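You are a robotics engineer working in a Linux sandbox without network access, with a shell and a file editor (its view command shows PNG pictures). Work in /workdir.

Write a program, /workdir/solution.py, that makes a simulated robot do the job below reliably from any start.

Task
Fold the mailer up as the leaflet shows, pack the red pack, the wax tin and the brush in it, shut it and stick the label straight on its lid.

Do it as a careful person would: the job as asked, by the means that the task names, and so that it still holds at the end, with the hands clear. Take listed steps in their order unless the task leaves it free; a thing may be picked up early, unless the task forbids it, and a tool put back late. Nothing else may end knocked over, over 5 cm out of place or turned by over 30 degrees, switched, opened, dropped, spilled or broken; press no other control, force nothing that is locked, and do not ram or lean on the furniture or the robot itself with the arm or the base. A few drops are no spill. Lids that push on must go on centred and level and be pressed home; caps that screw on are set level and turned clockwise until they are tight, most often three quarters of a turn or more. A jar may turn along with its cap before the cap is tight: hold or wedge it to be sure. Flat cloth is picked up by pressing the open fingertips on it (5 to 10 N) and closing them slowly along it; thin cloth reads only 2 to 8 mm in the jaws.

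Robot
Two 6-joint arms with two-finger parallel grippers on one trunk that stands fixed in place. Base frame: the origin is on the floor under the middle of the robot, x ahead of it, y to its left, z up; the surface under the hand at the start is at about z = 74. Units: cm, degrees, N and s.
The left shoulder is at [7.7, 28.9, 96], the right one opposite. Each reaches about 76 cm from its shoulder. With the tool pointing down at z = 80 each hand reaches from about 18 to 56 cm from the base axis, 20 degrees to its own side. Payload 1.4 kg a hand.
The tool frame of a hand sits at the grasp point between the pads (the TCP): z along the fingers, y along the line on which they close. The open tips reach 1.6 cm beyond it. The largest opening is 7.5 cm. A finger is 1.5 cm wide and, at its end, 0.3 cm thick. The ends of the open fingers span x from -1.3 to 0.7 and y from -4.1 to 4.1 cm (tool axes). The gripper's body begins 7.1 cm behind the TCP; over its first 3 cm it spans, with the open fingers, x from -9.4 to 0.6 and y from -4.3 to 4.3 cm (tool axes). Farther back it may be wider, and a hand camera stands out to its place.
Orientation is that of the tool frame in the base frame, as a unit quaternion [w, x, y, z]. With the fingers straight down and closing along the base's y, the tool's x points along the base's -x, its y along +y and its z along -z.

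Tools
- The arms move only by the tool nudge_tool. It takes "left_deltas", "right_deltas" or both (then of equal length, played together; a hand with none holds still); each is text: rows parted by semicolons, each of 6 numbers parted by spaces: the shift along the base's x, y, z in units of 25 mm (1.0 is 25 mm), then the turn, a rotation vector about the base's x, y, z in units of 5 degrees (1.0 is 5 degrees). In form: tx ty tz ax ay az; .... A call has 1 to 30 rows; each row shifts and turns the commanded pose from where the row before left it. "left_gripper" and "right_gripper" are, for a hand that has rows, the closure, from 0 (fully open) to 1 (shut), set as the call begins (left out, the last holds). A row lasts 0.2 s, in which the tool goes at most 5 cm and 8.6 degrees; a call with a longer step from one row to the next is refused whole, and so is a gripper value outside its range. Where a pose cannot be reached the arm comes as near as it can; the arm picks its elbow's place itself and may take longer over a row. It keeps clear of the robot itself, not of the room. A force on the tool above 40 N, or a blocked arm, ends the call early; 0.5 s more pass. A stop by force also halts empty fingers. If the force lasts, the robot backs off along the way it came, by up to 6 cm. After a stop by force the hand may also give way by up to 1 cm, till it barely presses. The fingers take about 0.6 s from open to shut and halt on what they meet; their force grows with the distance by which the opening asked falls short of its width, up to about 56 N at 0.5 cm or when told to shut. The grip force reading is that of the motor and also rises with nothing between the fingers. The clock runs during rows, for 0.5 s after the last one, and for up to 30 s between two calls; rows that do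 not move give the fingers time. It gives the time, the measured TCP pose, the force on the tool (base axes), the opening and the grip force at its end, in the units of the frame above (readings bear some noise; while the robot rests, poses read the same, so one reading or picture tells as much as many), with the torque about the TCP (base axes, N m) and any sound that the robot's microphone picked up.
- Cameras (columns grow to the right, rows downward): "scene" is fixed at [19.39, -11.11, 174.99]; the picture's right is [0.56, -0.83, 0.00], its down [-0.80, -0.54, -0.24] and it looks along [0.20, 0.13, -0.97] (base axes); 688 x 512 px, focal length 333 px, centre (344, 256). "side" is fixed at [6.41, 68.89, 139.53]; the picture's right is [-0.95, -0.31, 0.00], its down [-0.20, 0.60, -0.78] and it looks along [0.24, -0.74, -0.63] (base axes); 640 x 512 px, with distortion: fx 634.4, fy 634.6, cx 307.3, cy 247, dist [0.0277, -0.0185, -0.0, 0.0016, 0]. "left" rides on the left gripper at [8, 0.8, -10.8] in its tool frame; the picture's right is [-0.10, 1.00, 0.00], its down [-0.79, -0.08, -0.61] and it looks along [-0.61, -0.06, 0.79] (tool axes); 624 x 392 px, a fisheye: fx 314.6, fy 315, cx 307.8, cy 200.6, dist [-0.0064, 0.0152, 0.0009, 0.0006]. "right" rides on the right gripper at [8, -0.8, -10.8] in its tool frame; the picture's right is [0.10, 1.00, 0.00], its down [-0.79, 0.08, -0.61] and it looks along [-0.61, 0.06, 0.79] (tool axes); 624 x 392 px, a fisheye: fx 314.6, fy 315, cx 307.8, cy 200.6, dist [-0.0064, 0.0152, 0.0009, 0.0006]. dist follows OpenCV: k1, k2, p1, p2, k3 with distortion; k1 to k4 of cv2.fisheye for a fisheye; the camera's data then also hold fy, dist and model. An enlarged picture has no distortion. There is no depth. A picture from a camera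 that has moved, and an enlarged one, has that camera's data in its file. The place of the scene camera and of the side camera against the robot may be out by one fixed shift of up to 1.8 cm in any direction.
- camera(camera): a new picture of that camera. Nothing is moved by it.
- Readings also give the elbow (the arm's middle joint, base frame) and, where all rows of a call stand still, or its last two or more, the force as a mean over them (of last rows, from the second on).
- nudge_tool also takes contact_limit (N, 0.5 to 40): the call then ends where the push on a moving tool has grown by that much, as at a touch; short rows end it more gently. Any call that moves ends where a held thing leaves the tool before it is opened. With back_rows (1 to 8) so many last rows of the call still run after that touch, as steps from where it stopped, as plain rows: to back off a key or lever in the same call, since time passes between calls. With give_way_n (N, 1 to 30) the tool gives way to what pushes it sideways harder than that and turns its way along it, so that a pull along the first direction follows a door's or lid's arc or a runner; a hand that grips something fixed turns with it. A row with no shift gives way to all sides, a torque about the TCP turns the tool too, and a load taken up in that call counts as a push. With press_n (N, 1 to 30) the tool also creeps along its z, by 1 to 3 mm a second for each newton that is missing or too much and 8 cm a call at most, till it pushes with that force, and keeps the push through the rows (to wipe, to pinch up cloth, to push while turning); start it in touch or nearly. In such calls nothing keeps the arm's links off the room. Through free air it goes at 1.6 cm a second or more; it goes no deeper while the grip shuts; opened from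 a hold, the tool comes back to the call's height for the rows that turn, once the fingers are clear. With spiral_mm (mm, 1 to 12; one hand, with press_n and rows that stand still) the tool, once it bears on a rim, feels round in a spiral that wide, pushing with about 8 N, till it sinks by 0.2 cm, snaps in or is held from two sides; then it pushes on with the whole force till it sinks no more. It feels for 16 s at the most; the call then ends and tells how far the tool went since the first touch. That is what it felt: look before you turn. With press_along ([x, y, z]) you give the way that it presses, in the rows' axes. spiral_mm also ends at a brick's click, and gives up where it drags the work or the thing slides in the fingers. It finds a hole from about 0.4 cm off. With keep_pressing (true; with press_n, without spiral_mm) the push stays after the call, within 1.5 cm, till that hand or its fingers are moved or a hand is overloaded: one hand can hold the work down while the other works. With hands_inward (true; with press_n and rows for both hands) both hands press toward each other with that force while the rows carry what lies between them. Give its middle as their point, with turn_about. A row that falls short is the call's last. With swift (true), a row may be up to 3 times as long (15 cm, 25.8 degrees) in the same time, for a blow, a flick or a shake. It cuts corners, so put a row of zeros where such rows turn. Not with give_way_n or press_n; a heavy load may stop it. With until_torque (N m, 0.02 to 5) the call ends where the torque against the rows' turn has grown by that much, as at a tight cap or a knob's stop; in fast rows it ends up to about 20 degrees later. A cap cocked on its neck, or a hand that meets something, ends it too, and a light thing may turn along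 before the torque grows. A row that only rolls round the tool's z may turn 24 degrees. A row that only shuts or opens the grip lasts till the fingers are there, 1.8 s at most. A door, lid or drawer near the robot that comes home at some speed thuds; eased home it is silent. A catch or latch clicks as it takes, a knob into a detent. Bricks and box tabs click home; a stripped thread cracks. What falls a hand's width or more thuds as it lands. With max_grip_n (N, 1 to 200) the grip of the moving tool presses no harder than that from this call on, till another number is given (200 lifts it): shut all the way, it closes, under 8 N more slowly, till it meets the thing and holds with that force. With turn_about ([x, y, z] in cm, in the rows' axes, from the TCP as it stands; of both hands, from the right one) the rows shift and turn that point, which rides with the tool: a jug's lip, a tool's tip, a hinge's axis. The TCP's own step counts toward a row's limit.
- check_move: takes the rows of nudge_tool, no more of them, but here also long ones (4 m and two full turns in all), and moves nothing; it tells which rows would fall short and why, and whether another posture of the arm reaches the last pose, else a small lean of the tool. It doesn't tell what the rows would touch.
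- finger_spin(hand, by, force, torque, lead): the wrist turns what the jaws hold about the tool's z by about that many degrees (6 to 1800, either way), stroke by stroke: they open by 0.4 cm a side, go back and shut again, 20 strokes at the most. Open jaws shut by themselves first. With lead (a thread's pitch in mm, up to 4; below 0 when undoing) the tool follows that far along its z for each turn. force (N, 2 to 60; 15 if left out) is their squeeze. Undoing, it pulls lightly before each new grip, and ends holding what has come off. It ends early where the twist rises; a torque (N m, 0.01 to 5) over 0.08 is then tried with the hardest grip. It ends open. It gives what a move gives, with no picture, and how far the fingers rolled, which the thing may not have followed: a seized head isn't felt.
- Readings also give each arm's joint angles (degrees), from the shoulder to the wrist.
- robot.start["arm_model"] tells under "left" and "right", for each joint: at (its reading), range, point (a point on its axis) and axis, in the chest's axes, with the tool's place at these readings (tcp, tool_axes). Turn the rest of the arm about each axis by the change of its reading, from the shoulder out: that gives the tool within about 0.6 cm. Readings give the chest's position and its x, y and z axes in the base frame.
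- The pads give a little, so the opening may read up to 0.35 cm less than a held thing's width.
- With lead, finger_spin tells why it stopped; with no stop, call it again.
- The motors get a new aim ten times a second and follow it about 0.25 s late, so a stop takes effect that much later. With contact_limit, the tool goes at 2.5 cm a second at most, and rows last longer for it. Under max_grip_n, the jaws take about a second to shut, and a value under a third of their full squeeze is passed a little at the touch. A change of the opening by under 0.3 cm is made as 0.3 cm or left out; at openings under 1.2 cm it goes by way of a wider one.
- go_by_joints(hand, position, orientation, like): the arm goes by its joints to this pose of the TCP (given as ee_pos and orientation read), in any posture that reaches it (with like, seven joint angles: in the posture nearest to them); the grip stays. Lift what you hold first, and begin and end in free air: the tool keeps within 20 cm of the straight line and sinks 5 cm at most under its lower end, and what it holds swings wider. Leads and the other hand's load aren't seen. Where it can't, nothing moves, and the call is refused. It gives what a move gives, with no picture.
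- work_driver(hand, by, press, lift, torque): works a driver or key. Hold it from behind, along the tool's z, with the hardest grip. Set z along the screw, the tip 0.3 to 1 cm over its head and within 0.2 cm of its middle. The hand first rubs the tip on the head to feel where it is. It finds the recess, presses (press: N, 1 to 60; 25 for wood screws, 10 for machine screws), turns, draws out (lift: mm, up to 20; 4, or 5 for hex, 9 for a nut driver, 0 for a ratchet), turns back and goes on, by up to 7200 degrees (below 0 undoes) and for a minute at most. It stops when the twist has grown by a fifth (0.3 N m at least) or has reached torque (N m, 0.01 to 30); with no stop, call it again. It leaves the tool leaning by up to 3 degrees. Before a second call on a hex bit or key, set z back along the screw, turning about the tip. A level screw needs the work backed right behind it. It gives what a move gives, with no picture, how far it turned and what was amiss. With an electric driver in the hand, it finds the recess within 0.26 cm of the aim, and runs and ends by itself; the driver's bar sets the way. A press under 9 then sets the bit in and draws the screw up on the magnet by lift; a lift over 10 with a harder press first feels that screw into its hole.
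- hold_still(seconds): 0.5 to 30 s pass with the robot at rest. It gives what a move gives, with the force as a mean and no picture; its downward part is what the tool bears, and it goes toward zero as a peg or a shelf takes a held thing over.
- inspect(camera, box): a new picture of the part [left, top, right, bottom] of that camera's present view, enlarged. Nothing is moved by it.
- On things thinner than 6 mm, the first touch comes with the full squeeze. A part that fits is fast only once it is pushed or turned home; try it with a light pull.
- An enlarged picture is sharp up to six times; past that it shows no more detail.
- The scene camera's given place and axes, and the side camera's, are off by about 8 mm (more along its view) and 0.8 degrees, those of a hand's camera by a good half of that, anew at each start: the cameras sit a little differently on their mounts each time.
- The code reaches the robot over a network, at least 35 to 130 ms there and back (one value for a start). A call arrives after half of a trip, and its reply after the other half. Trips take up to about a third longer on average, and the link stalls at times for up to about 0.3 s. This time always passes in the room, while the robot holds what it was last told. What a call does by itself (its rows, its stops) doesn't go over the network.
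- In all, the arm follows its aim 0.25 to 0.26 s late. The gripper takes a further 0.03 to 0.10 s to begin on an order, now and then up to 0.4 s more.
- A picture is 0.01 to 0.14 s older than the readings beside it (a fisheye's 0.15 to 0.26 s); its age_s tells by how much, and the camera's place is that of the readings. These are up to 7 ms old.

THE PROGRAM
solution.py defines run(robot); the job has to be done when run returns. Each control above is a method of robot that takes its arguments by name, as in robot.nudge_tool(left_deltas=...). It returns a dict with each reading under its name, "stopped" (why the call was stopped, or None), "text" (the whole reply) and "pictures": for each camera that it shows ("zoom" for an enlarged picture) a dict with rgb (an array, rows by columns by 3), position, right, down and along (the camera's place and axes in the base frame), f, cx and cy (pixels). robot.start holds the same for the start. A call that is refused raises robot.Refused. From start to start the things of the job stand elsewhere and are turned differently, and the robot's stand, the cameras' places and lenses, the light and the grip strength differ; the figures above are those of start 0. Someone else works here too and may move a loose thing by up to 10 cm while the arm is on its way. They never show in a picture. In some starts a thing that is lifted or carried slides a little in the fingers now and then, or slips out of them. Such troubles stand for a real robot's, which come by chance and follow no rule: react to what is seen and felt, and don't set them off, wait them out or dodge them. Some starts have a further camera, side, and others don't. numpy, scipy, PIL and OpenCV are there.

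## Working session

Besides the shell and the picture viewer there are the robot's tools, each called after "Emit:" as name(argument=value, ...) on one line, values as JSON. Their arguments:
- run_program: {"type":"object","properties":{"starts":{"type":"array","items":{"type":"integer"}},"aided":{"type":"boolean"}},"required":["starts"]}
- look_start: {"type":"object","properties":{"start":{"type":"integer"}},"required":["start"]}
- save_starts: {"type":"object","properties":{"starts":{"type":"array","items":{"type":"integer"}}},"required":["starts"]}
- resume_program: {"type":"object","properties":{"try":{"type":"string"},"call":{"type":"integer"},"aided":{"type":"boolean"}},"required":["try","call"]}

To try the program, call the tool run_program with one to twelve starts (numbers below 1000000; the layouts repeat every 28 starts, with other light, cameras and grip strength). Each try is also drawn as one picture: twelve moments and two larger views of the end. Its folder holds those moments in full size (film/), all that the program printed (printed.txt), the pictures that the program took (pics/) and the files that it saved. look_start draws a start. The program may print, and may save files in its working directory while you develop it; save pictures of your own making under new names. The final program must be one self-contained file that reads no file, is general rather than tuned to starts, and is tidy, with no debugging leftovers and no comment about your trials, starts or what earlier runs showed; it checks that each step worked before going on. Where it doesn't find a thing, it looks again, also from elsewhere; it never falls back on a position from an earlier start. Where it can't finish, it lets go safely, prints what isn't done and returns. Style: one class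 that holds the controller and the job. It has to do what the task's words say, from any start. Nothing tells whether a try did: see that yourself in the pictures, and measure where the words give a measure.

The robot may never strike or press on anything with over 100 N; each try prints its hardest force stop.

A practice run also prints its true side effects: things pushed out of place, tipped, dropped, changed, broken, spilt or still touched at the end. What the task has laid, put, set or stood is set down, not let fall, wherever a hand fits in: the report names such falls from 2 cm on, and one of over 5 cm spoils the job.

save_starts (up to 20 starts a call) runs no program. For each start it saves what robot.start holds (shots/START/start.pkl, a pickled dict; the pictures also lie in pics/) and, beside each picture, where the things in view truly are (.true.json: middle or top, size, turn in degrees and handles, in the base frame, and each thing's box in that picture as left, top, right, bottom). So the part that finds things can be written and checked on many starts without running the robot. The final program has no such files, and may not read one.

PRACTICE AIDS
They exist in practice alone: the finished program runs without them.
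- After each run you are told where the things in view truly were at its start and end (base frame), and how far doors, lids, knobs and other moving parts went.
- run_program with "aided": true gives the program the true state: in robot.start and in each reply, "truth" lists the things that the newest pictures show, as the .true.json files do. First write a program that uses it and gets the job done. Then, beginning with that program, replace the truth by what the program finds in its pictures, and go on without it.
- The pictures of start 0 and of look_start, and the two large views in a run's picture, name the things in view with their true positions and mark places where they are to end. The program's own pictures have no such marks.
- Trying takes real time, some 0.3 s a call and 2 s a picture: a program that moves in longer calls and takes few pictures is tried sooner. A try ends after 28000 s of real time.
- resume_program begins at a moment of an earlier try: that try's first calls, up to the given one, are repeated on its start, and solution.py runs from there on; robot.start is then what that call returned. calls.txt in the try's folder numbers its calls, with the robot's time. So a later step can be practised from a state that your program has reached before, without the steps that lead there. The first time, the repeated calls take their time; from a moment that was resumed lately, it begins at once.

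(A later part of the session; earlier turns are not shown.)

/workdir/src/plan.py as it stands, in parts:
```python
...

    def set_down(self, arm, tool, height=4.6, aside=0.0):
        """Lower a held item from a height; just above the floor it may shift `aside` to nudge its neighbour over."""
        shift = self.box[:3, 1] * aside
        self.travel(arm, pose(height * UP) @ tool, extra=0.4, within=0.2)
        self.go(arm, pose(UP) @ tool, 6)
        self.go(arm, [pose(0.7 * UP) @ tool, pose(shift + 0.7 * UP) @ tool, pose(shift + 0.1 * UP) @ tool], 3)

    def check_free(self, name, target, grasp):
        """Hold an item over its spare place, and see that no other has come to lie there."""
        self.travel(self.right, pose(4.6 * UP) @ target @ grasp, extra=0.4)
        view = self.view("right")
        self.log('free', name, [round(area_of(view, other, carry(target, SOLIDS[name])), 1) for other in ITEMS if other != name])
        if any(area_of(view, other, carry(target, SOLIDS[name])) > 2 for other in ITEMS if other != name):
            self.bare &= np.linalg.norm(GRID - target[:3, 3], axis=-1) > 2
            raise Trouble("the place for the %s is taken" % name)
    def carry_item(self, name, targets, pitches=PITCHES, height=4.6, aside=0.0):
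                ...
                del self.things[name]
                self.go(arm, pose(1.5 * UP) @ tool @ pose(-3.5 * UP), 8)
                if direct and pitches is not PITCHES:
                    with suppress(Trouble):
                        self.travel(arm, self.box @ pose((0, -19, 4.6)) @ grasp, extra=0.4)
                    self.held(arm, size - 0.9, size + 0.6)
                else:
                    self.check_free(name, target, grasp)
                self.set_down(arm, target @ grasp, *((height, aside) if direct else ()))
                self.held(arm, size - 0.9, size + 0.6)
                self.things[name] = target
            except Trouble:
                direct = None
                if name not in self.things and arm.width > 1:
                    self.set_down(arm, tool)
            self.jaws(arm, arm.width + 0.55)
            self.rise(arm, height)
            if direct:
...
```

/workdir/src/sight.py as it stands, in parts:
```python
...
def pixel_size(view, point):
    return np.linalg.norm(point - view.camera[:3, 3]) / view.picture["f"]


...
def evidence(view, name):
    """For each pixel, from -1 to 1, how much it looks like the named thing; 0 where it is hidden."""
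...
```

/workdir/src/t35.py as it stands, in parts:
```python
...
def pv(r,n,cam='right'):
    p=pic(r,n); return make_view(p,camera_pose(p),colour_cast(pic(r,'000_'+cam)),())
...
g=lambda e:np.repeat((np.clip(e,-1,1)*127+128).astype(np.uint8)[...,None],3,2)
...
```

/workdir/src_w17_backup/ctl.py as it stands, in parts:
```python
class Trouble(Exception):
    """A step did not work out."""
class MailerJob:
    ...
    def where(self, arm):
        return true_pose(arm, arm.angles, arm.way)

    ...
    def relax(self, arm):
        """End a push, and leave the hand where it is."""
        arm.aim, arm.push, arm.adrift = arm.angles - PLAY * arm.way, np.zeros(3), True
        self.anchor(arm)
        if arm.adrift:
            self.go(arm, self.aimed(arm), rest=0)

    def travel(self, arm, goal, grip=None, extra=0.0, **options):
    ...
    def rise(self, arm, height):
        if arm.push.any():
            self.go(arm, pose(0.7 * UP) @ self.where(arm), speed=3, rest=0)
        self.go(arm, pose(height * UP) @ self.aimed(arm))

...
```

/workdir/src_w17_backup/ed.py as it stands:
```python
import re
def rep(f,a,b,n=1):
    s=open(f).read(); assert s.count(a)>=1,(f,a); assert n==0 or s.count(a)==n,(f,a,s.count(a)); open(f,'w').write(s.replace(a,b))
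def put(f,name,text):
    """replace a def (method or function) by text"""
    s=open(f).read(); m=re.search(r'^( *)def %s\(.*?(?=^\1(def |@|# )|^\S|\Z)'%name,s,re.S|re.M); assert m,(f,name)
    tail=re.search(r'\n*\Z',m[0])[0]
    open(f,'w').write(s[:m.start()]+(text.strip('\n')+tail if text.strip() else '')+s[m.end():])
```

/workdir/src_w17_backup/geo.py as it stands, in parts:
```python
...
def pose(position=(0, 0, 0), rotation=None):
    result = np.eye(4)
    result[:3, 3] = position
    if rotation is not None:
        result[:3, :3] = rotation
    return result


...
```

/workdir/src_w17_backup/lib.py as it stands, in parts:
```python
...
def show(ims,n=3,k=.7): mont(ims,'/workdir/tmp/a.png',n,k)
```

```bash
cd /workdir/src && cat > p_.py <<'EOF'
from ed import *
put('plan.py','set_down','''    def set_down(self, arm, tool, height=4.6, aside=0.0):
        """Lower a held item, and tell whether it got down; just above the floor it may shift `aside` to nudge its neighbour over."""
        def gap():
            return (self.where(arm) - tool)[2, 3]

        shift = self.box[:3, 1] * aside
        self.travel(arm, pose(height * UP) @ tool, extra=0.4, within=0.2)
        self.go(arm, pose(UP) @ tool, 6)
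        if gap() < 3.2:
            self.go(arm, [pose(0.7 * UP) @ tool, pose(shift + 0.7 * UP) @ tool, pose(shift + 0.1 * UP) @ tool], 3)
        if gap() > 1.3:
            self.relax(arm)
        return gap() < 3.2
''')
rep('plan.py','''                self.set_down(arm, target @ grasp, *((height, aside) if direct else ()))
''','''                if not self.set_down(arm, target @ grasp, *((height, aside) if direct else ())):
                    self.rise(arm, 4)
                    raise Trouble("the %s came to rest on something" % name)
''')
EOF
python3 p_.py && sed -n 85,160p plan.py; cat sight.py; cat lib.py; ls /workdir; ls /workdir/tries 2>/dev/null | tail -20
```

```text
        return None

    def packed(self, name):
        return (name in self.things and self.folds["left outer wall"] > 80
                and np.all(np.abs(inverse(self.box) @ self.things[name])[:2, 3] < (5, 8.5)))

    def set_down(self, arm, tool, height=4.6, aside=0.0):
        """Lower a held item, and tell whether it got down; just above the floor it may shift `aside` to nudge its neighbour over."""
        def gap():
            return (self.where(arm) - tool)[2, 3]

        shift = self.box[:3, 1] * aside
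        self.travel(arm, pose(height * UP) @ tool, extra=0.4, within=0.2)
        self.go(arm, pose(UP) @ tool, 6)
        if gap() < 3.2:
            self.go(arm, [pose(0.7 * UP) @ tool, pose(shift + 0.7 * UP) @ tool, pose(shift + 0.1 * UP) @ tool], 3)
        if gap() > 1.3:
            self.relax(arm)
        return gap() < 3.2

    def check_free(self, name, target, grasp):
        """Hold an item over its spare place, and see that no other has come to lie there."""
        self.travel(self.right, pose(4.6 * UP) @ target @ grasp, extra=0.4)
        view = self.view("right")
        self.log('free', name, [round(area_of(view, other, carry(target, SOLIDS[name])), 1) for other in ITEMS if other != name])
        if any(area_of(view, other, carry(target, SOLIDS[name])) > 2 for other in ITEMS if other != name):
            self.bare &= np.linalg.norm(GRID - target[:3, 3], axis=-1) > 2
            raise Trouble("the place for the %s is taken" % name)

    def carry_item(self, name, targets, pitches=PITCHES, height=4.6, aside=0.0):
        """Take an item up and set it down on one of `targets()`, by way of a spare place if no one hold suits both."""
        arm, size = self.right, 2 * SOLIDS[name][:, 1].max()
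        for _ in range(8):
            if not self.packed(name):
                self.locate(name)
            if self.packed(name):
                return
            direct = self.choose_grasp(name, targets(), pitches)
            plan = direct or self.choose_grasp(name, self.spare_places(name), PITCHES)
            if plan is None:
                break
            tool, target, grasp, width = plan
            try:
                self.travel(arm, pose(UP) @ tool @ pose(-2.5 * UP), width, max_grip_n=200, within=0.2)
                if self.has_moved(name):
                    continue
                self.go(arm, pose(0.4 * UP) @ tool, 5, rest=0)
                self.go(arm, pose(-0.3 * UP) @ tool, 3, 3)
                self.log('table', (self.where(arm) - tool)[:3, 3].round(1))
                self.relax(arm)
                self.jaws(arm, 0, 14 if name == "red pack" else 28)
                self.held(arm, size - 0.7, size + 0.35)
                del self.things[name]
                self.go(arm, pose(1.5 * UP) @ tool @ pose(-3.5 * UP), 8)
                if direct and pitches is not PITCHES:
                    with suppress(Trouble):
                        self.travel(arm, self.box @ pose((0, -19, 4.6)) @ grasp, extra=0.4)
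                    self.held(arm, size - 0.9, size + 0.6)
                else:
                    self.check_free(name, target, grasp)
                if not self.set_down(arm, target @ grasp, *((height, aside) if direct else ())):
                    self.rise(arm, 4)
                    raise Trouble("the %s came to rest on something" % name)
                self.held(arm, size - 0.9, size + 0.6)
                self.things[name] = target
            except Trouble:
                direct = None
                if name not in self.things and arm.width > 1:
                    self.set_down(arm, tool)
            self.jaws(arm, arm.width + 0.55)
            self.rise(arm, height)
            if direct:
                return
        raise Trouble("the %s could not be moved" % name)

    def put_in(self, name, v, aside):


GRID = np.stack(np.meshgrid(np.arange(12, 78, 0.5), np.arange(-52, 66, 0.5), TABLE, indexing="ij"), -1)[:, :, 0]


def sample(image, pixels):
    return ndimage.map_coordinates(image, [pixels[..., 1], pixels[..., 0]], order=1, mode="constant")


def fill(image, pixels, value=1):
    cv2.fillPoly(image, [np.round(np.clip(pixels, -5000, 5000) * 16).astype(np.int32)], value, shift=4)
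    return image


def colour_cast(picture):
    """How a camera tints the grey table, taken from the least brown of the bright places in front of the robot."""
    pixels = project(picture, camera_pose(picture), block(np.arange(24, 58, 0.5), np.arange(-24, 40, 0.5), TABLE))
    channels = cv2.split(cv2.GaussianBlur(picture["rgb"].astype(np.float32), (0, 0), 2))
    colours = np.column_stack([sample(channel, pixels) for channel in channels]) + 8
    colours = colours[colours.min(1) > 0.55 * np.percentile(colours.min(1), 90)]
    warmth = np.log(colours[:, 0] / colours[:, 2])
    table = np.median(colours[np.abs(warmth - np.percentile(warmth, 10)) < 0.15], 0)
    return (table / table[1]).astype(np.float32)


def make_view(picture, camera, cast, hidden):
    """A picture with its colours measured against the table's, and `card`: 1 on cardboard, -1 off it, 0 where unsure."""
    rgb = (cv2.GaussianBlur(picture["rgb"].astype(np.float32), (0, 0), 0.8) + 8) / cast
    some = rgb[::4, ::4].reshape(-1, 3)
    plain = some[np.ptp(np.log(some), axis=1) < 0.22]
    plain = plain[plain[:, 1] > max(70, 0.5 * np.percentile(some[:, 0], 95))]
    red, green, blue = np.moveaxis(rgb / (np.median(plain, 0) if len(plain) > 100 else np.percentile(some[:, 0], 95)), 2, 0)
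    card = np.clip(np.log(red / blue) / 0.23 - 1, -1, 1)
    sure = (np.abs(np.log(red * blue / green ** 2) + 0.1) < 0.35) & (red > np.where(card > 0, 0.2, 0.55))
    view = SimpleNamespace(picture=picture, camera=camera, red=red, green=green, blue=blue, maps={},
                           card=(card * sure).astype(np.float32), seen=np.ones(card.shape, np.float32))
    if picture.get("model") == "fisheye":
        view.seen = cv2.circle(0 * view.seen, (int(picture["cx"]), int(picture["cy"])), int(picture["f"]), 1, -1)
    for points in hidden:
        view.seen[solid_mask(view, points) > 0] = 0
    view.card *= np.maximum(view.seen, (card > 0) & (red > 0.45))
    return view


@lru_cache(None)
def panel_rim(name):
    """Points around a panel of the flat blank, each followed by one just outside, one farther along and one above."""
    outline = PANELS[name].outline
    if cv2.contourArea(outline.astype(np.float32), True) < 0:
        outline = outline[::-1]
    rim = []
    for a, b in zip(outline, np.roll(outline, -1, 0)):
        along = np.r_[unit(b - a), 0]
        for point in np.linspace(a, b, int(np.linalg.norm(b - a) / 0.6) + 1, endpoint=False):
            rim.append(np.r_[point, CARD / 2] + CARD / 2 * np.array([0 * UP, np.cross(along, UP), along, UP]))
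    return np.array(rim)


def mailer_rims(folds):
    return np.vstack([carry(panel_frame(name, folds), panel_rim(name)) for name in PANELS])


def mailer_mask(view, pixels):
    mask = np.zeros(view.card.shape, np.uint8)
    for outline in np.split(pixels, np.cumsum([len(panel_rim(name)) for name in PANELS])[:-1]):
        fill(mask, outline)
    return mask


def covered(evidence, mask):
    return cv2.mean(evidence, mask)[0] * cv2.countNonZero(mask)


def pixel_size(view, point):
    return np.linalg.norm(point - view.camera[:3, 3]) / view.picture["f"]


def mailer_score(views, frame, rims):
    """Square centimetres of cardboard, less those of other things, that the mailer would cover in the views."""
    points = carry(frame, rims[:, 0])
    return sum(covered(view.card, mailer_mask(view, project(view.picture, view.camera, points))) * pixel_size(view, frame[:3, 3]) ** 2
               for view in views)


def find_edges(view, camera, rims, reach):
    """For the rim points on the silhouette, how many pixels farther out the cardboard really ends."""
    pixels = project(view.picture, camera, rims)
    out, along, above = np.moveaxis(pixels[:, 1:] - pixels[:, :1], 1, 0)
    normals = unit(along[:, ::-1] * (1, -1))
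    normals *= np.sign((normals * out).sum(1))[:, None]
    facing = np.sign(((rims[:, 3] - rims[:, 0]) * (camera[:3, 3] - rims[:, 0])).sum(1))
    pixels = pixels[:, 0] + above * facing[:, None]
    mask = mailer_mask(view, pixels).astype(np.float32)
    chosen = np.flatnonzero((sample(1 - mask, pixels[:, None] + normals[:, None] * vec(3, 6)[:, None]).min(1) > 0.9)
                            & (sample(mask, pixels - 4 * normals) > 0.9))
    offsets = np.arange(-reach - 4, reach + 4.1, 0.5)
    profiles = sample(view.card, pixels[chosen, None] + normals[chosen, None] * offsets[:, None])
    windows = np.lib.stride_tricks.sliding_window_view(profiles, 17, axis=1)
    strength = np.minimum(windows[..., :4].mean(2), -windows[..., -4:].mean(2)) + 0.25 * (windows[..., 6] - windows[..., 10])
    best = (strength - 0.1 * np.abs(offsets[8:-8]) / reach).argmax(1)
    found = strength.max(1) > 0.6
    windows = windows[np.arange(len(best)), best][found]
    high, low = windows[:, :3].mean(1), windows[:, -3:].mean(1)
    misses = offsets[best[found]] - 0.25 + 0.5 * (windows.sum(1) - 17 * low) / np.maximum(high - low, 0.5)
    telling = (np.abs(profiles[:, [0, -1]]).min(1) > 0.5) | found
    return chosen[found], normals[chosen[found]], misses, telling.sum()


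def fit_outline(views, model, spread, reaches=(1.2, 0.8, 0.5, 0.3, 0.25)):
    """Fit the terms of `model(view, terms)`, which gives a camera pose and rim points, to the cardboard's edges."""
    terms, prior = np.zeros(len(spread)), np.diag(np.asarray(spread, float) ** -2)
    for reach in reaches:
        slopes, misses, telling = [], [], 0
        for view in views:
            camera, rims = model(view, terms)
            size = pixel_size(view, rims[:60, 0].mean(0))
            chosen, normals, miss, count = find_edges(view, camera, rims, max(2, round(reach / size)))
            models = [model(view, terms + step) for step in np.vstack([0 * terms, 0.01 * np.eye(len(terms))])]
            across = np.array([(project(view.picture, camera, rims[chosen, 0]) * normals).sum(1) for camera, rims in models])
            slopes.append((across[1:] - across[0]).T / 0.01 * size)
            misses.append(miss * size)
            telling += count
        slopes, misses, step = np.vstack(slopes), np.concatenate(misses), 0 * terms
        for _ in range(5):
            weighted = slopes.T / (1 + ((misses - slopes @ step) / (reach / 3)) ** 2) / 0.15 ** 2
            step = np.linalg.solve(weighted @ slopes + prior, weighted @ misses - prior @ terms)
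        terms = terms + step
    return SimpleNamespace(terms=terms, weight=weighted @ slopes, count=len(misses), share=len(misses) / max(telling, 1))


def place_camera(view, rims, doubt):
    """Where a camera must be to see the mailer as it does, with its aim in doubt by some degrees."""
    points, outside = rims[::4, 0], rims[::4, 0] + 8 * (rims[::4, 1] - rims[::4, 0])
    free = sample(mailer_mask(view, project(view.picture, view.camera, rims[:, 0])), project(view.picture, view.camera, outside)) == 0
    pairs = np.array([points + 0.6 * (points - outside), points - 0.6 * (points - outside)])[:, free]
    soft = cv2.GaussianBlur(view.card, (0, 0), 3)
    steps = np.linspace(-doubt, doubt, 2 * int(min(doubt + 2, 6)) + 1)
    cameras = [view.camera @ pose(rotation=turn(angles)) for angles in block(steps, steps, steps[::2])]
    start = max(cameras, key=lambda camera: vec(1, -1) @ sample(soft, project(view.picture, camera, pairs)).sum(1))
    fit = fit_outline([view], lambda view, terms: (shifted(start, terms), rims), np.repeat([1.2, doubt / 2], 3), (1.5, 1.2, 0.8, 0.5, 0.3, 0.25))
    fit.camera = shifted(start, fit.terms)
    return fit


def search_mailer(views, places, folds):
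    """The place near one of those given at which the mailer's shape best covers the cardboard in the views."""
    rims = mailer_rims(folds)

    def score(place):
        return mailer_score(views, on_table(*place), rims)

    return max((climb(score, start, (2, 2, 8)) for start in sorted(places, key=score)[-4:]), key=lambda found: found[1])[0]


def fit_mailer(views, places, folds, loose):
    """The mailer's place and folds in the views; the `loose` folds may be at any angle, the others are nearly known."""
    folds, place = dict(folds), places[0]
    for starts in (places, None):
        place = search_mailer(views, [place] if starts is None else starts, folds)
        for name in loose:
            angles = np.r_[folds[name], 0, folds["back wall"]] if name == "base" else np.r_[folds[name], np.arange(-12, 125, 6)]
            folds[name] = max(angles, key=lambda angle: mailer_score(views, on_table(*place), mailer_rims({**folds, name: angle}))
                              - 0.01 * abs(angle - angles[0]))

    def state(terms):
        return on_table(*place + terms[:3]), {name: folds[name] + change for name, change in zip(PANELS, terms[3:])}

    @lru_cache(None)
    def rims(*terms):
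        box, angles = state(terms)
        return carry(box, mailer_rims(angles))

    def model(view, terms):
        errors = terms[3 + len(PANELS):].reshape(-1, 6)[[other is view for other in views]][0]
        return shifted(view.camera, errors), rims(*terms[:3 + len(PANELS)])

    spread = [2, 2, 8] + [12 if name in loose else 0.7 for name in PANELS] + [0.1, 0.1, 0.1, 0.25, 0.25, 0.25] * len(views)
    fit = fit_outline(views, model, spread)
    fit.box, fit.folds = state(fit.terms)
    return fit


def find_fingertips(pictures, mount):
    """Pixels of the two open fingertips, which stay put in all pictures of a hand's camera."""
    brightness = np.percentile([picture["rgb"][..., 0] for picture in pictures], 70, axis=0)
    tips = []
    for left, top in project(pictures[0], mount, FINGER_ENDS).astype(int) - 20:
        patch = cv2.resize(brightness[top:top + 40, left:left + 40], None, fx=4, fy=4)
        dark = np.argwhere(patch <= (patch[0].mean() + np.percentile(patch, 3)) / 2)
        tips.append((dark[dark[:, 0] < dark[0, 0] + 8].mean(0)[::-1] + 0.5) / 4 - 0.5 + (left, top))
    return np.array(tips)


def climb(score, start, steps, rounds=4):
    """Pattern search for the terms with the highest score."""
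    terms, steps = np.array(start, float), np.diag(steps).astype(float)
    best = score(terms)
    while rounds:
        trials = terms + np.vstack([steps, -steps])
        scores = [score(trial) for trial in trials]
        if max(scores) > best:
            terms, best = trials[np.argmax(scores)], max(scores)
        else:
            steps, rounds = steps / 2, rounds - 1
    return terms, best


def disc(view, width):
    """A filter's footprint that is about so many centimetres wide on the table."""
    pixels = int(width / pixel_size(view, np.r_[view.camera[:2, 3], TABLE])) | 1
    return cv2.getStructuringElement(cv2.MORPH_ELLIPSE, (pixels, pixels))


def evidence(view, name):
    """For each pixel, from -1 to 1, how much it looks like the named thing; 0 where it is hidden."""
    if name not in view.maps:
        redness, warmth = np.log(view.red / view.green), np.log(view.red / view.blue)
        dark = np.minimum((0.5 - np.maximum(view.red, view.green)) / 0.08, (redness + 0.3) / 0.1)
        likeness = {
            "red pack": lambda: np.minimum((redness - 0.55) / 0.2, (redness - 0.7 * warmth) / 0.1),
            "wax tin": lambda: np.minimum((-redness - 0.28) / 0.12, (warmth - redness) / 0.06),
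            "brush": lambda: np.minimum(np.maximum(dark, (redness - 0.3) / 0.05), (0.2 + 0.6 * warmth - redness) / 0.1),
            "bristles": lambda: np.minimum(dark - 1, np.minimum(0.3 - np.abs(warmth), 0.2 - np.abs(redness)) / 0.05),
            "wood": lambda: np.minimum(np.minimum(redness - 0.18, view.red - 0.52) / 0.05, (0.2 + 0.6 * warmth - redness) / 0.1),
            "wooden rim": lambda: (evidence(view, "wood") > 0) & (evidence(view, "broad card") == 0),
            "broad card": lambda: cv2.dilate(cv2.erode(np.uint8((warmth > 0.3) & (view.red > 0.5)), disc(view, 1.8)), disc(view, 3)),
            "label feeder": lambda: np.where(view.green > 1.15, 0, dark + 0.6),
            "label": lambda: np.minimum((view.blue - 0.8) / 0.2, (0.3 - warmth) / 0.2),
            "leaflet": lambda: (warmth - 0.07) / 0.05 * (view.red > 0.5),
            "table": lambda: np.minimum((0.15 - np.abs(warmth) - np.abs(redness)) / 0.05, (view.green - 0.55) / 0.1),
        }[name]()
        likeness = np.clip(likeness, -1, 1).astype(np.float32)
        if name == "red pack":
            likeness = cv2.morphologyEx(likeness, cv2.MORPH_CLOSE, disc(view, 4))
        view.maps[name] = likeness * view.seen
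    return view.maps[name]


def top_view(views, name, height):
    """The share of the views in which each place of GRID, at this height, looks like the named thing."""
    found, seen = 0, 0.3
    for view in views:
        points = GRID + UP * height
        pixels = project(view.picture, view.camera, points)
        rays = view.camera[:3, 3] - points
        weight = sample(view.seen, pixels) * unit(rays)[..., 2] ** 2 * (rays @ view.camera[:3, 2] < 0)
        found, seen = found + weight * (sample(evidence(view, name), pixels) + 1) / 2, seen + weight
    return found / seen


def solid_mask(view, points):
    mask = np.zeros(view.card.shape, np.uint8)
    points = points[unit(points - view.camera[:3, 3]) @ view.camera[:3, 2] > 0.25]
    if len(points) < 3:
        return mask
    return fill(mask, cv2.convexHull(project(view.picture, view.camera, points).astype(np.float32))[:, 0])


def fit_solid(views, name, places):
    """The best of the places for a loose thing, refined, and how much more it looks like the thing there than around."""
    body, label = np.maximum(solid_points(name), (-99, -99, TIN_RIM if name == "wax tin" else 0)), carry(LABEL_SEAT, LABEL)

    def total(place, points, kind=None):
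        return sum(covered(evidence(view, kind) if kind else view.seen, solid_mask(view, carry(on_table(*place), points))) for view in views)

    def score(place):
        mark = {"label feeder": (label, "label"), "brush": (body, "wooden rim")}.get(name)
        return total(place, body, name) + (3 * total(place, *mark) if mark else 0)

    place, best = max((climb(score, start, (1, 1, 10), 5) for start in sorted(places, key=score)[-3 if name == "label feeder" else -1:]),
                      key=lambda found: found[1])
    wider = body * (1.6, 1.6, 1)
    around = (total(place, wider, name) - total(place, body, name)) / (total(place, wider) - total(place, body) + 1)
    share = (((best if name == "label feeder" else total(place, body, name)) - 100) / (total(place, body) + 100) - around) / 2
    if name == "brush":
        share *= min(1, 6 * (total(place, body, "wood") / (total(place, body) + 1) + 1))
    return on_table(*place), share


def find_thing(views, name, allowed):
    """Where a loose thing stands among the allowed places of GRID, or None."""
    size = SOLIDS[name].max(0)
    found = top_view(views, name, size[2] - 0.3)
    radius = np.linalg.norm(block(*[np.arange(-9, 9.1, 0.5)] * 2, 0), axis=1).reshape(37, 37)
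    inside, ring = radius < size[1], np.abs(radius - 1.2 * size[0] - 1.2) < 0.5
    score = cv2.filter2D(found, -1, inside / inside.sum() - 1.5 * ring / ring.sum()) * allowed
    peaks = np.argwhere((score == ndimage.maximum_filter(score, 13)) & (score > 0.1))
    starts, least = (block((0, -3, 3), (0, -4, 4), (-30, 0, 30)), 0.72) if name == "label feeder" else (block(0, 0, range(-90, 90, 20)), 0.25)
    fits = [fit_solid(views, name, starts + (*GRID[i, j, :2], 0)) for i, j in sorted(peaks, key=lambda peak: score[tuple(peak)])[-4:]]
    frame, share = max(fits, key=lambda fit: fit[1], default=(None, 0))
    return frame if share > least else None


def area_of(view, name, *clouds):
    """Square centimetres of an item that show within the outlines of all the clouds of points."""
    found = evidence(view, "bristles" if name == "brush" else name) > 0
    within = np.all([solid_mask(view, points) for points in clouds], axis=0)
    return np.count_nonzero(found & within) * pixel_size(view, clouds[0].mean(0)) ** 2


def find_leaflet(views, box):
    """Where the leaflet stands behind the blank."""
    for view in views:
        evidence(view, "leaflet")[mailer_mask(view, project(view.picture, view.camera, carry(box, mailer_rims({})[:, 0]))) > 0] = -1
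    return fit_solid(views, "leaflet", block(box[0, 3] + np.arange(28, 50, 5), np.arange(-24, 25, 8), (-20, 0, 20)))[0]


def find_label(views, frame):
    """The pose of the label, seen against the lid near the given frame, or None."""
    def placed(terms):
        return frame @ about(LABEL[0], (0, terms[3], 0)) @ pose((*terms[:2], 0), turn((0, 0, terms[2])))

    def contrast(view, terms):
        inner, outer = (solid_mask(view, carry(placed(terms), LABEL + border * np.sign(LABEL))) for border in (0, 0.7))
        return cv2.mean(view.card, outer & ~inner)[0] - cv2.mean(view.card, inner)[0]

    def score(terms):
        return sum(contrast(view, terms) for view in views) - (terms[3] / 80) ** 2

    starts = np.pad(block((0, -1.5, 1.5), (0, -1.5, 1.5), (0, -12, 12)), ((0, 0), (0, 1)))
    terms = climb(score, max(starts, key=score), (0.6, 0.6, 6, 6), 5)[0]
    return placed(terms) if any(contrast(view, terms) > 0.7 for view in views) else None


def robot_cover(arm, tool, own):
    """Clouds of points whose hulls cover what an arm hides, from its own camera or from another."""
    fingers = [part.points for part in hand_parts(arm.side, round(arm.width, 1))[:6]]
    clouds = [carry(tool, (points[:, None] + block((0, 0.4), (-0.25, 0.4), (0, 0.3)) * vec(1, np.sign(points[:, 1].mean()), 1)).reshape(-1, 3))
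              for points in fingers]
    clouds.append(carry(tool, block((-9.4, -4, 0.6), np.linspace(-7.5, 7.5, 5), (-9, -5))))
    if not own:
        spikes = unit(block(*[(-1, 0, 1)] * 3))
        clouds += [ball[:3] + spikes * (ball[3] + 1) for ball in np.vstack([arm_balls(arm, arm.angles), hand_balls(tool)[8:]])]
    return clouds + [block((4, 16.7), arm.side * (y + vec(0, 2.5, 5)), (79.2, 86.2)) for y in range(0, 42, 4)]
import pickle,sys,time,glob
for f in('geo','model','sight','const'): exec(open(f'/workdir/src/{f}.py').read())
sys.path.append('/workdir/dev'); from u import mont
np.set_printoptions(precision=2,suppress=True,linewidth=200)
def rundir(r): 
    a=str(r).split('_'); return sorted(glob.glob('/workdir/runs/%s_start%s'%('*' if a[0]=='l' else '%03d'%int(a[0]),a[1] if a[1:] else '*')))[-1]
def recs(r):
    f=open(rundir(r)+'/views.pkl','rb'); o=[]
    while f.peek(1): o.append(pickle.load(f))
    st=pickle.load(open(rundir(r)+'/start.pkl','rb')); c={n:colour_cast(p) for n,p in st['pictures'].items()}
    for d in o: d['cast']=c[d['name']]
    return o
def mk(d):
    p=dict(d['picture']); p['rgb']=cv2.imdecode(p['rgb'],1)[...,::-1].copy(); v=make_view(p,d['camera'],d.get('cast',1),())
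    v.seen*=np.unpackbits(d['seen'])[:v.card.size].reshape(v.card.shape); v.card*=np.maximum(v.seen,(v.card>0)&(v.red>.45)); v.d=d; return v
def draw(v,box=None,folds=None,ev=False):
    d=v.d; im=v.picture['rgb'].copy() if ev is False else np.repeat((np.clip(v.card if ev is True else ev,-1,1)*127+128).astype(np.uint8)[...,None],3,2)
    box=d['box'] if box is None else box
    if box is not None:
        for q in project(v.picture,v.camera,carry(box,mailer_rims(d['folds'] if folds is None else folds)[:,0])): cv2.circle(im,tuple(np.clip(q,-9,999).round().astype(int)),1,(255,0,255))
    cv2.putText(im,'%d %s'%(d['n'],d['name']),(5,25),0,.9,(255,255,0),2); return im
def show(ims,n=3,k=.7): mont(ims,'/workdir/tmp/a.png',n,k)
__pycache__
dev
final_v1.py
final_v2.py
final_v3.py
final_v4.py
pics
runs
shots
solution.py
src
src_w14_backup
src_w15_backup
src_w16_backup
src_w17_backup
start0
tmp
```

```bash
cd /workdir/src && ls /workdir/runs/157_start249/pics | grep png | tail -40 | tr '\n' ' '; cat t35.py | head -40; cat v3.py
```

```text
917_zoom.png 919_right.png 921_right.png 923_right.png 925_right.png 927_right.png 929_right.png 931_scene.png 933_right.png 935_right.png 937_zoom.png 939_right.png 941_right.png 943_right.png 945_right.png 947_right.png 949_right.png 951_scene.png 953_right.png 955_right.png 957_right.png 959_zoom.png 961_right.png 963_right.png 965_right.png 967_right.png 969_right.png 971_right.png 973_scene.png 982_zoom.png 983_left.png 984_right.png 986_zoom.png 987_left.png 988_right.png 991_right.png 993_right.png 995_right.png 997_zoom.png 999_right.png from lib import *
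import json
from PIL import Image
def pic(r,n):
    f=glob.glob(rundir(r)+'/pics/%03d_*.png'%n if isinstance(n,int) else rundir(r)+'/pics/%s.png'%n)[0]
    j=json.load(open(f[:-3]+'json')); j['rgb']=np.asarray(Image.open(f).convert('RGB')); return j
def pv(r,n,cam='right'):
    p=pic(r,n); return make_view(p,camera_pose(p),colour_cast(pic(r,'000_'+cam)),())
def outline(im,v,frame,name,c=(255,0,255)):
    cv2.polylines(im,[cv2.convexHull(project(v.picture,v.camera,carry(frame,SOLIDS[name])).astype(np.int32))],True,c); return im
g=lambda e:np.repeat((np.clip(e,-1,1)*127+128).astype(np.uint8)[...,None],3,2)
if __name__=='__main__':
    print({k:v for k,v in pic('157_249',823).items() if k!='rgb'})
    ims=[]
    for n in (340,752,823,825):
        v=pv('157_249',n); v.seen[200:]=0; v.seen[140:,:235]=0; v.seen[150:,380:]=0
        f=find_thing([v],'brush',np.linalg.norm(GRID-(34,-40,74),axis=-1)<8)
        print(n,None if f is None else place_of(f))
        im=v.picture['rgb'].copy()
        if f is not None: outline(im,v,f,'brush')
        ims+=[x[20:220,190:450] for x in (im,g(evidence(v,'brush')),g(evidence(v,'wood')))]
    show(ims,6,1)
import sys,glob
from PIL import Image, ImageDraw
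a=sys.argv[1].split('_'); d=glob.glob('/workdir/runs/%03d_start%s'%(int(a[0]),a[1]))[0]
n=int(sys.argv[2]); k=float(sys.argv[3]); fs=[glob.glob(d+'/pics/%03d_*.png'%int(x))[0] for x in sys.argv[4:]]
w,h=int(624*k),int(392*k)
W=Image.new('RGB',(w*n,h*((len(fs)+n-1)//n)))
for i,f in enumerate(fs):
    m=Image.open(f).convert('RGB'); m.thumbnail((w,h)); ImageDraw.Draw(m).text((5,5),f.split('/')[-1],fill=(255,255,0)); W.paste(m,(w*(i%n),h*(i//n)))
W.save('/workdir/tmp/a.png')
```

```bash
cd /workdir/src && cat > t37.py <<'EOF'
from t35 import *
ims=[]
for n in (933,935,955,957):
    v=pv('157_249',n); v.seen[200:]=0; v.seen[140:,:235]=0; v.seen[150:,380:]=0
    e=evidence(v,'bristles')
    ps=pixel_size(v,np.array([38,-4,76.]))
    print(n,np.count_nonzero(e[60:200,200:420]>0)*ps**2)
    ims+=[x[20:220,170:470] for x in (v.picture['rgb'],g(e))]
show(ims,4,1.2)
EOF
python3 t37.py
```

```text
933 0.4595535375449263
935 2.4692049895143295
955 0.5081802551317949
957 2.519860665255104
```

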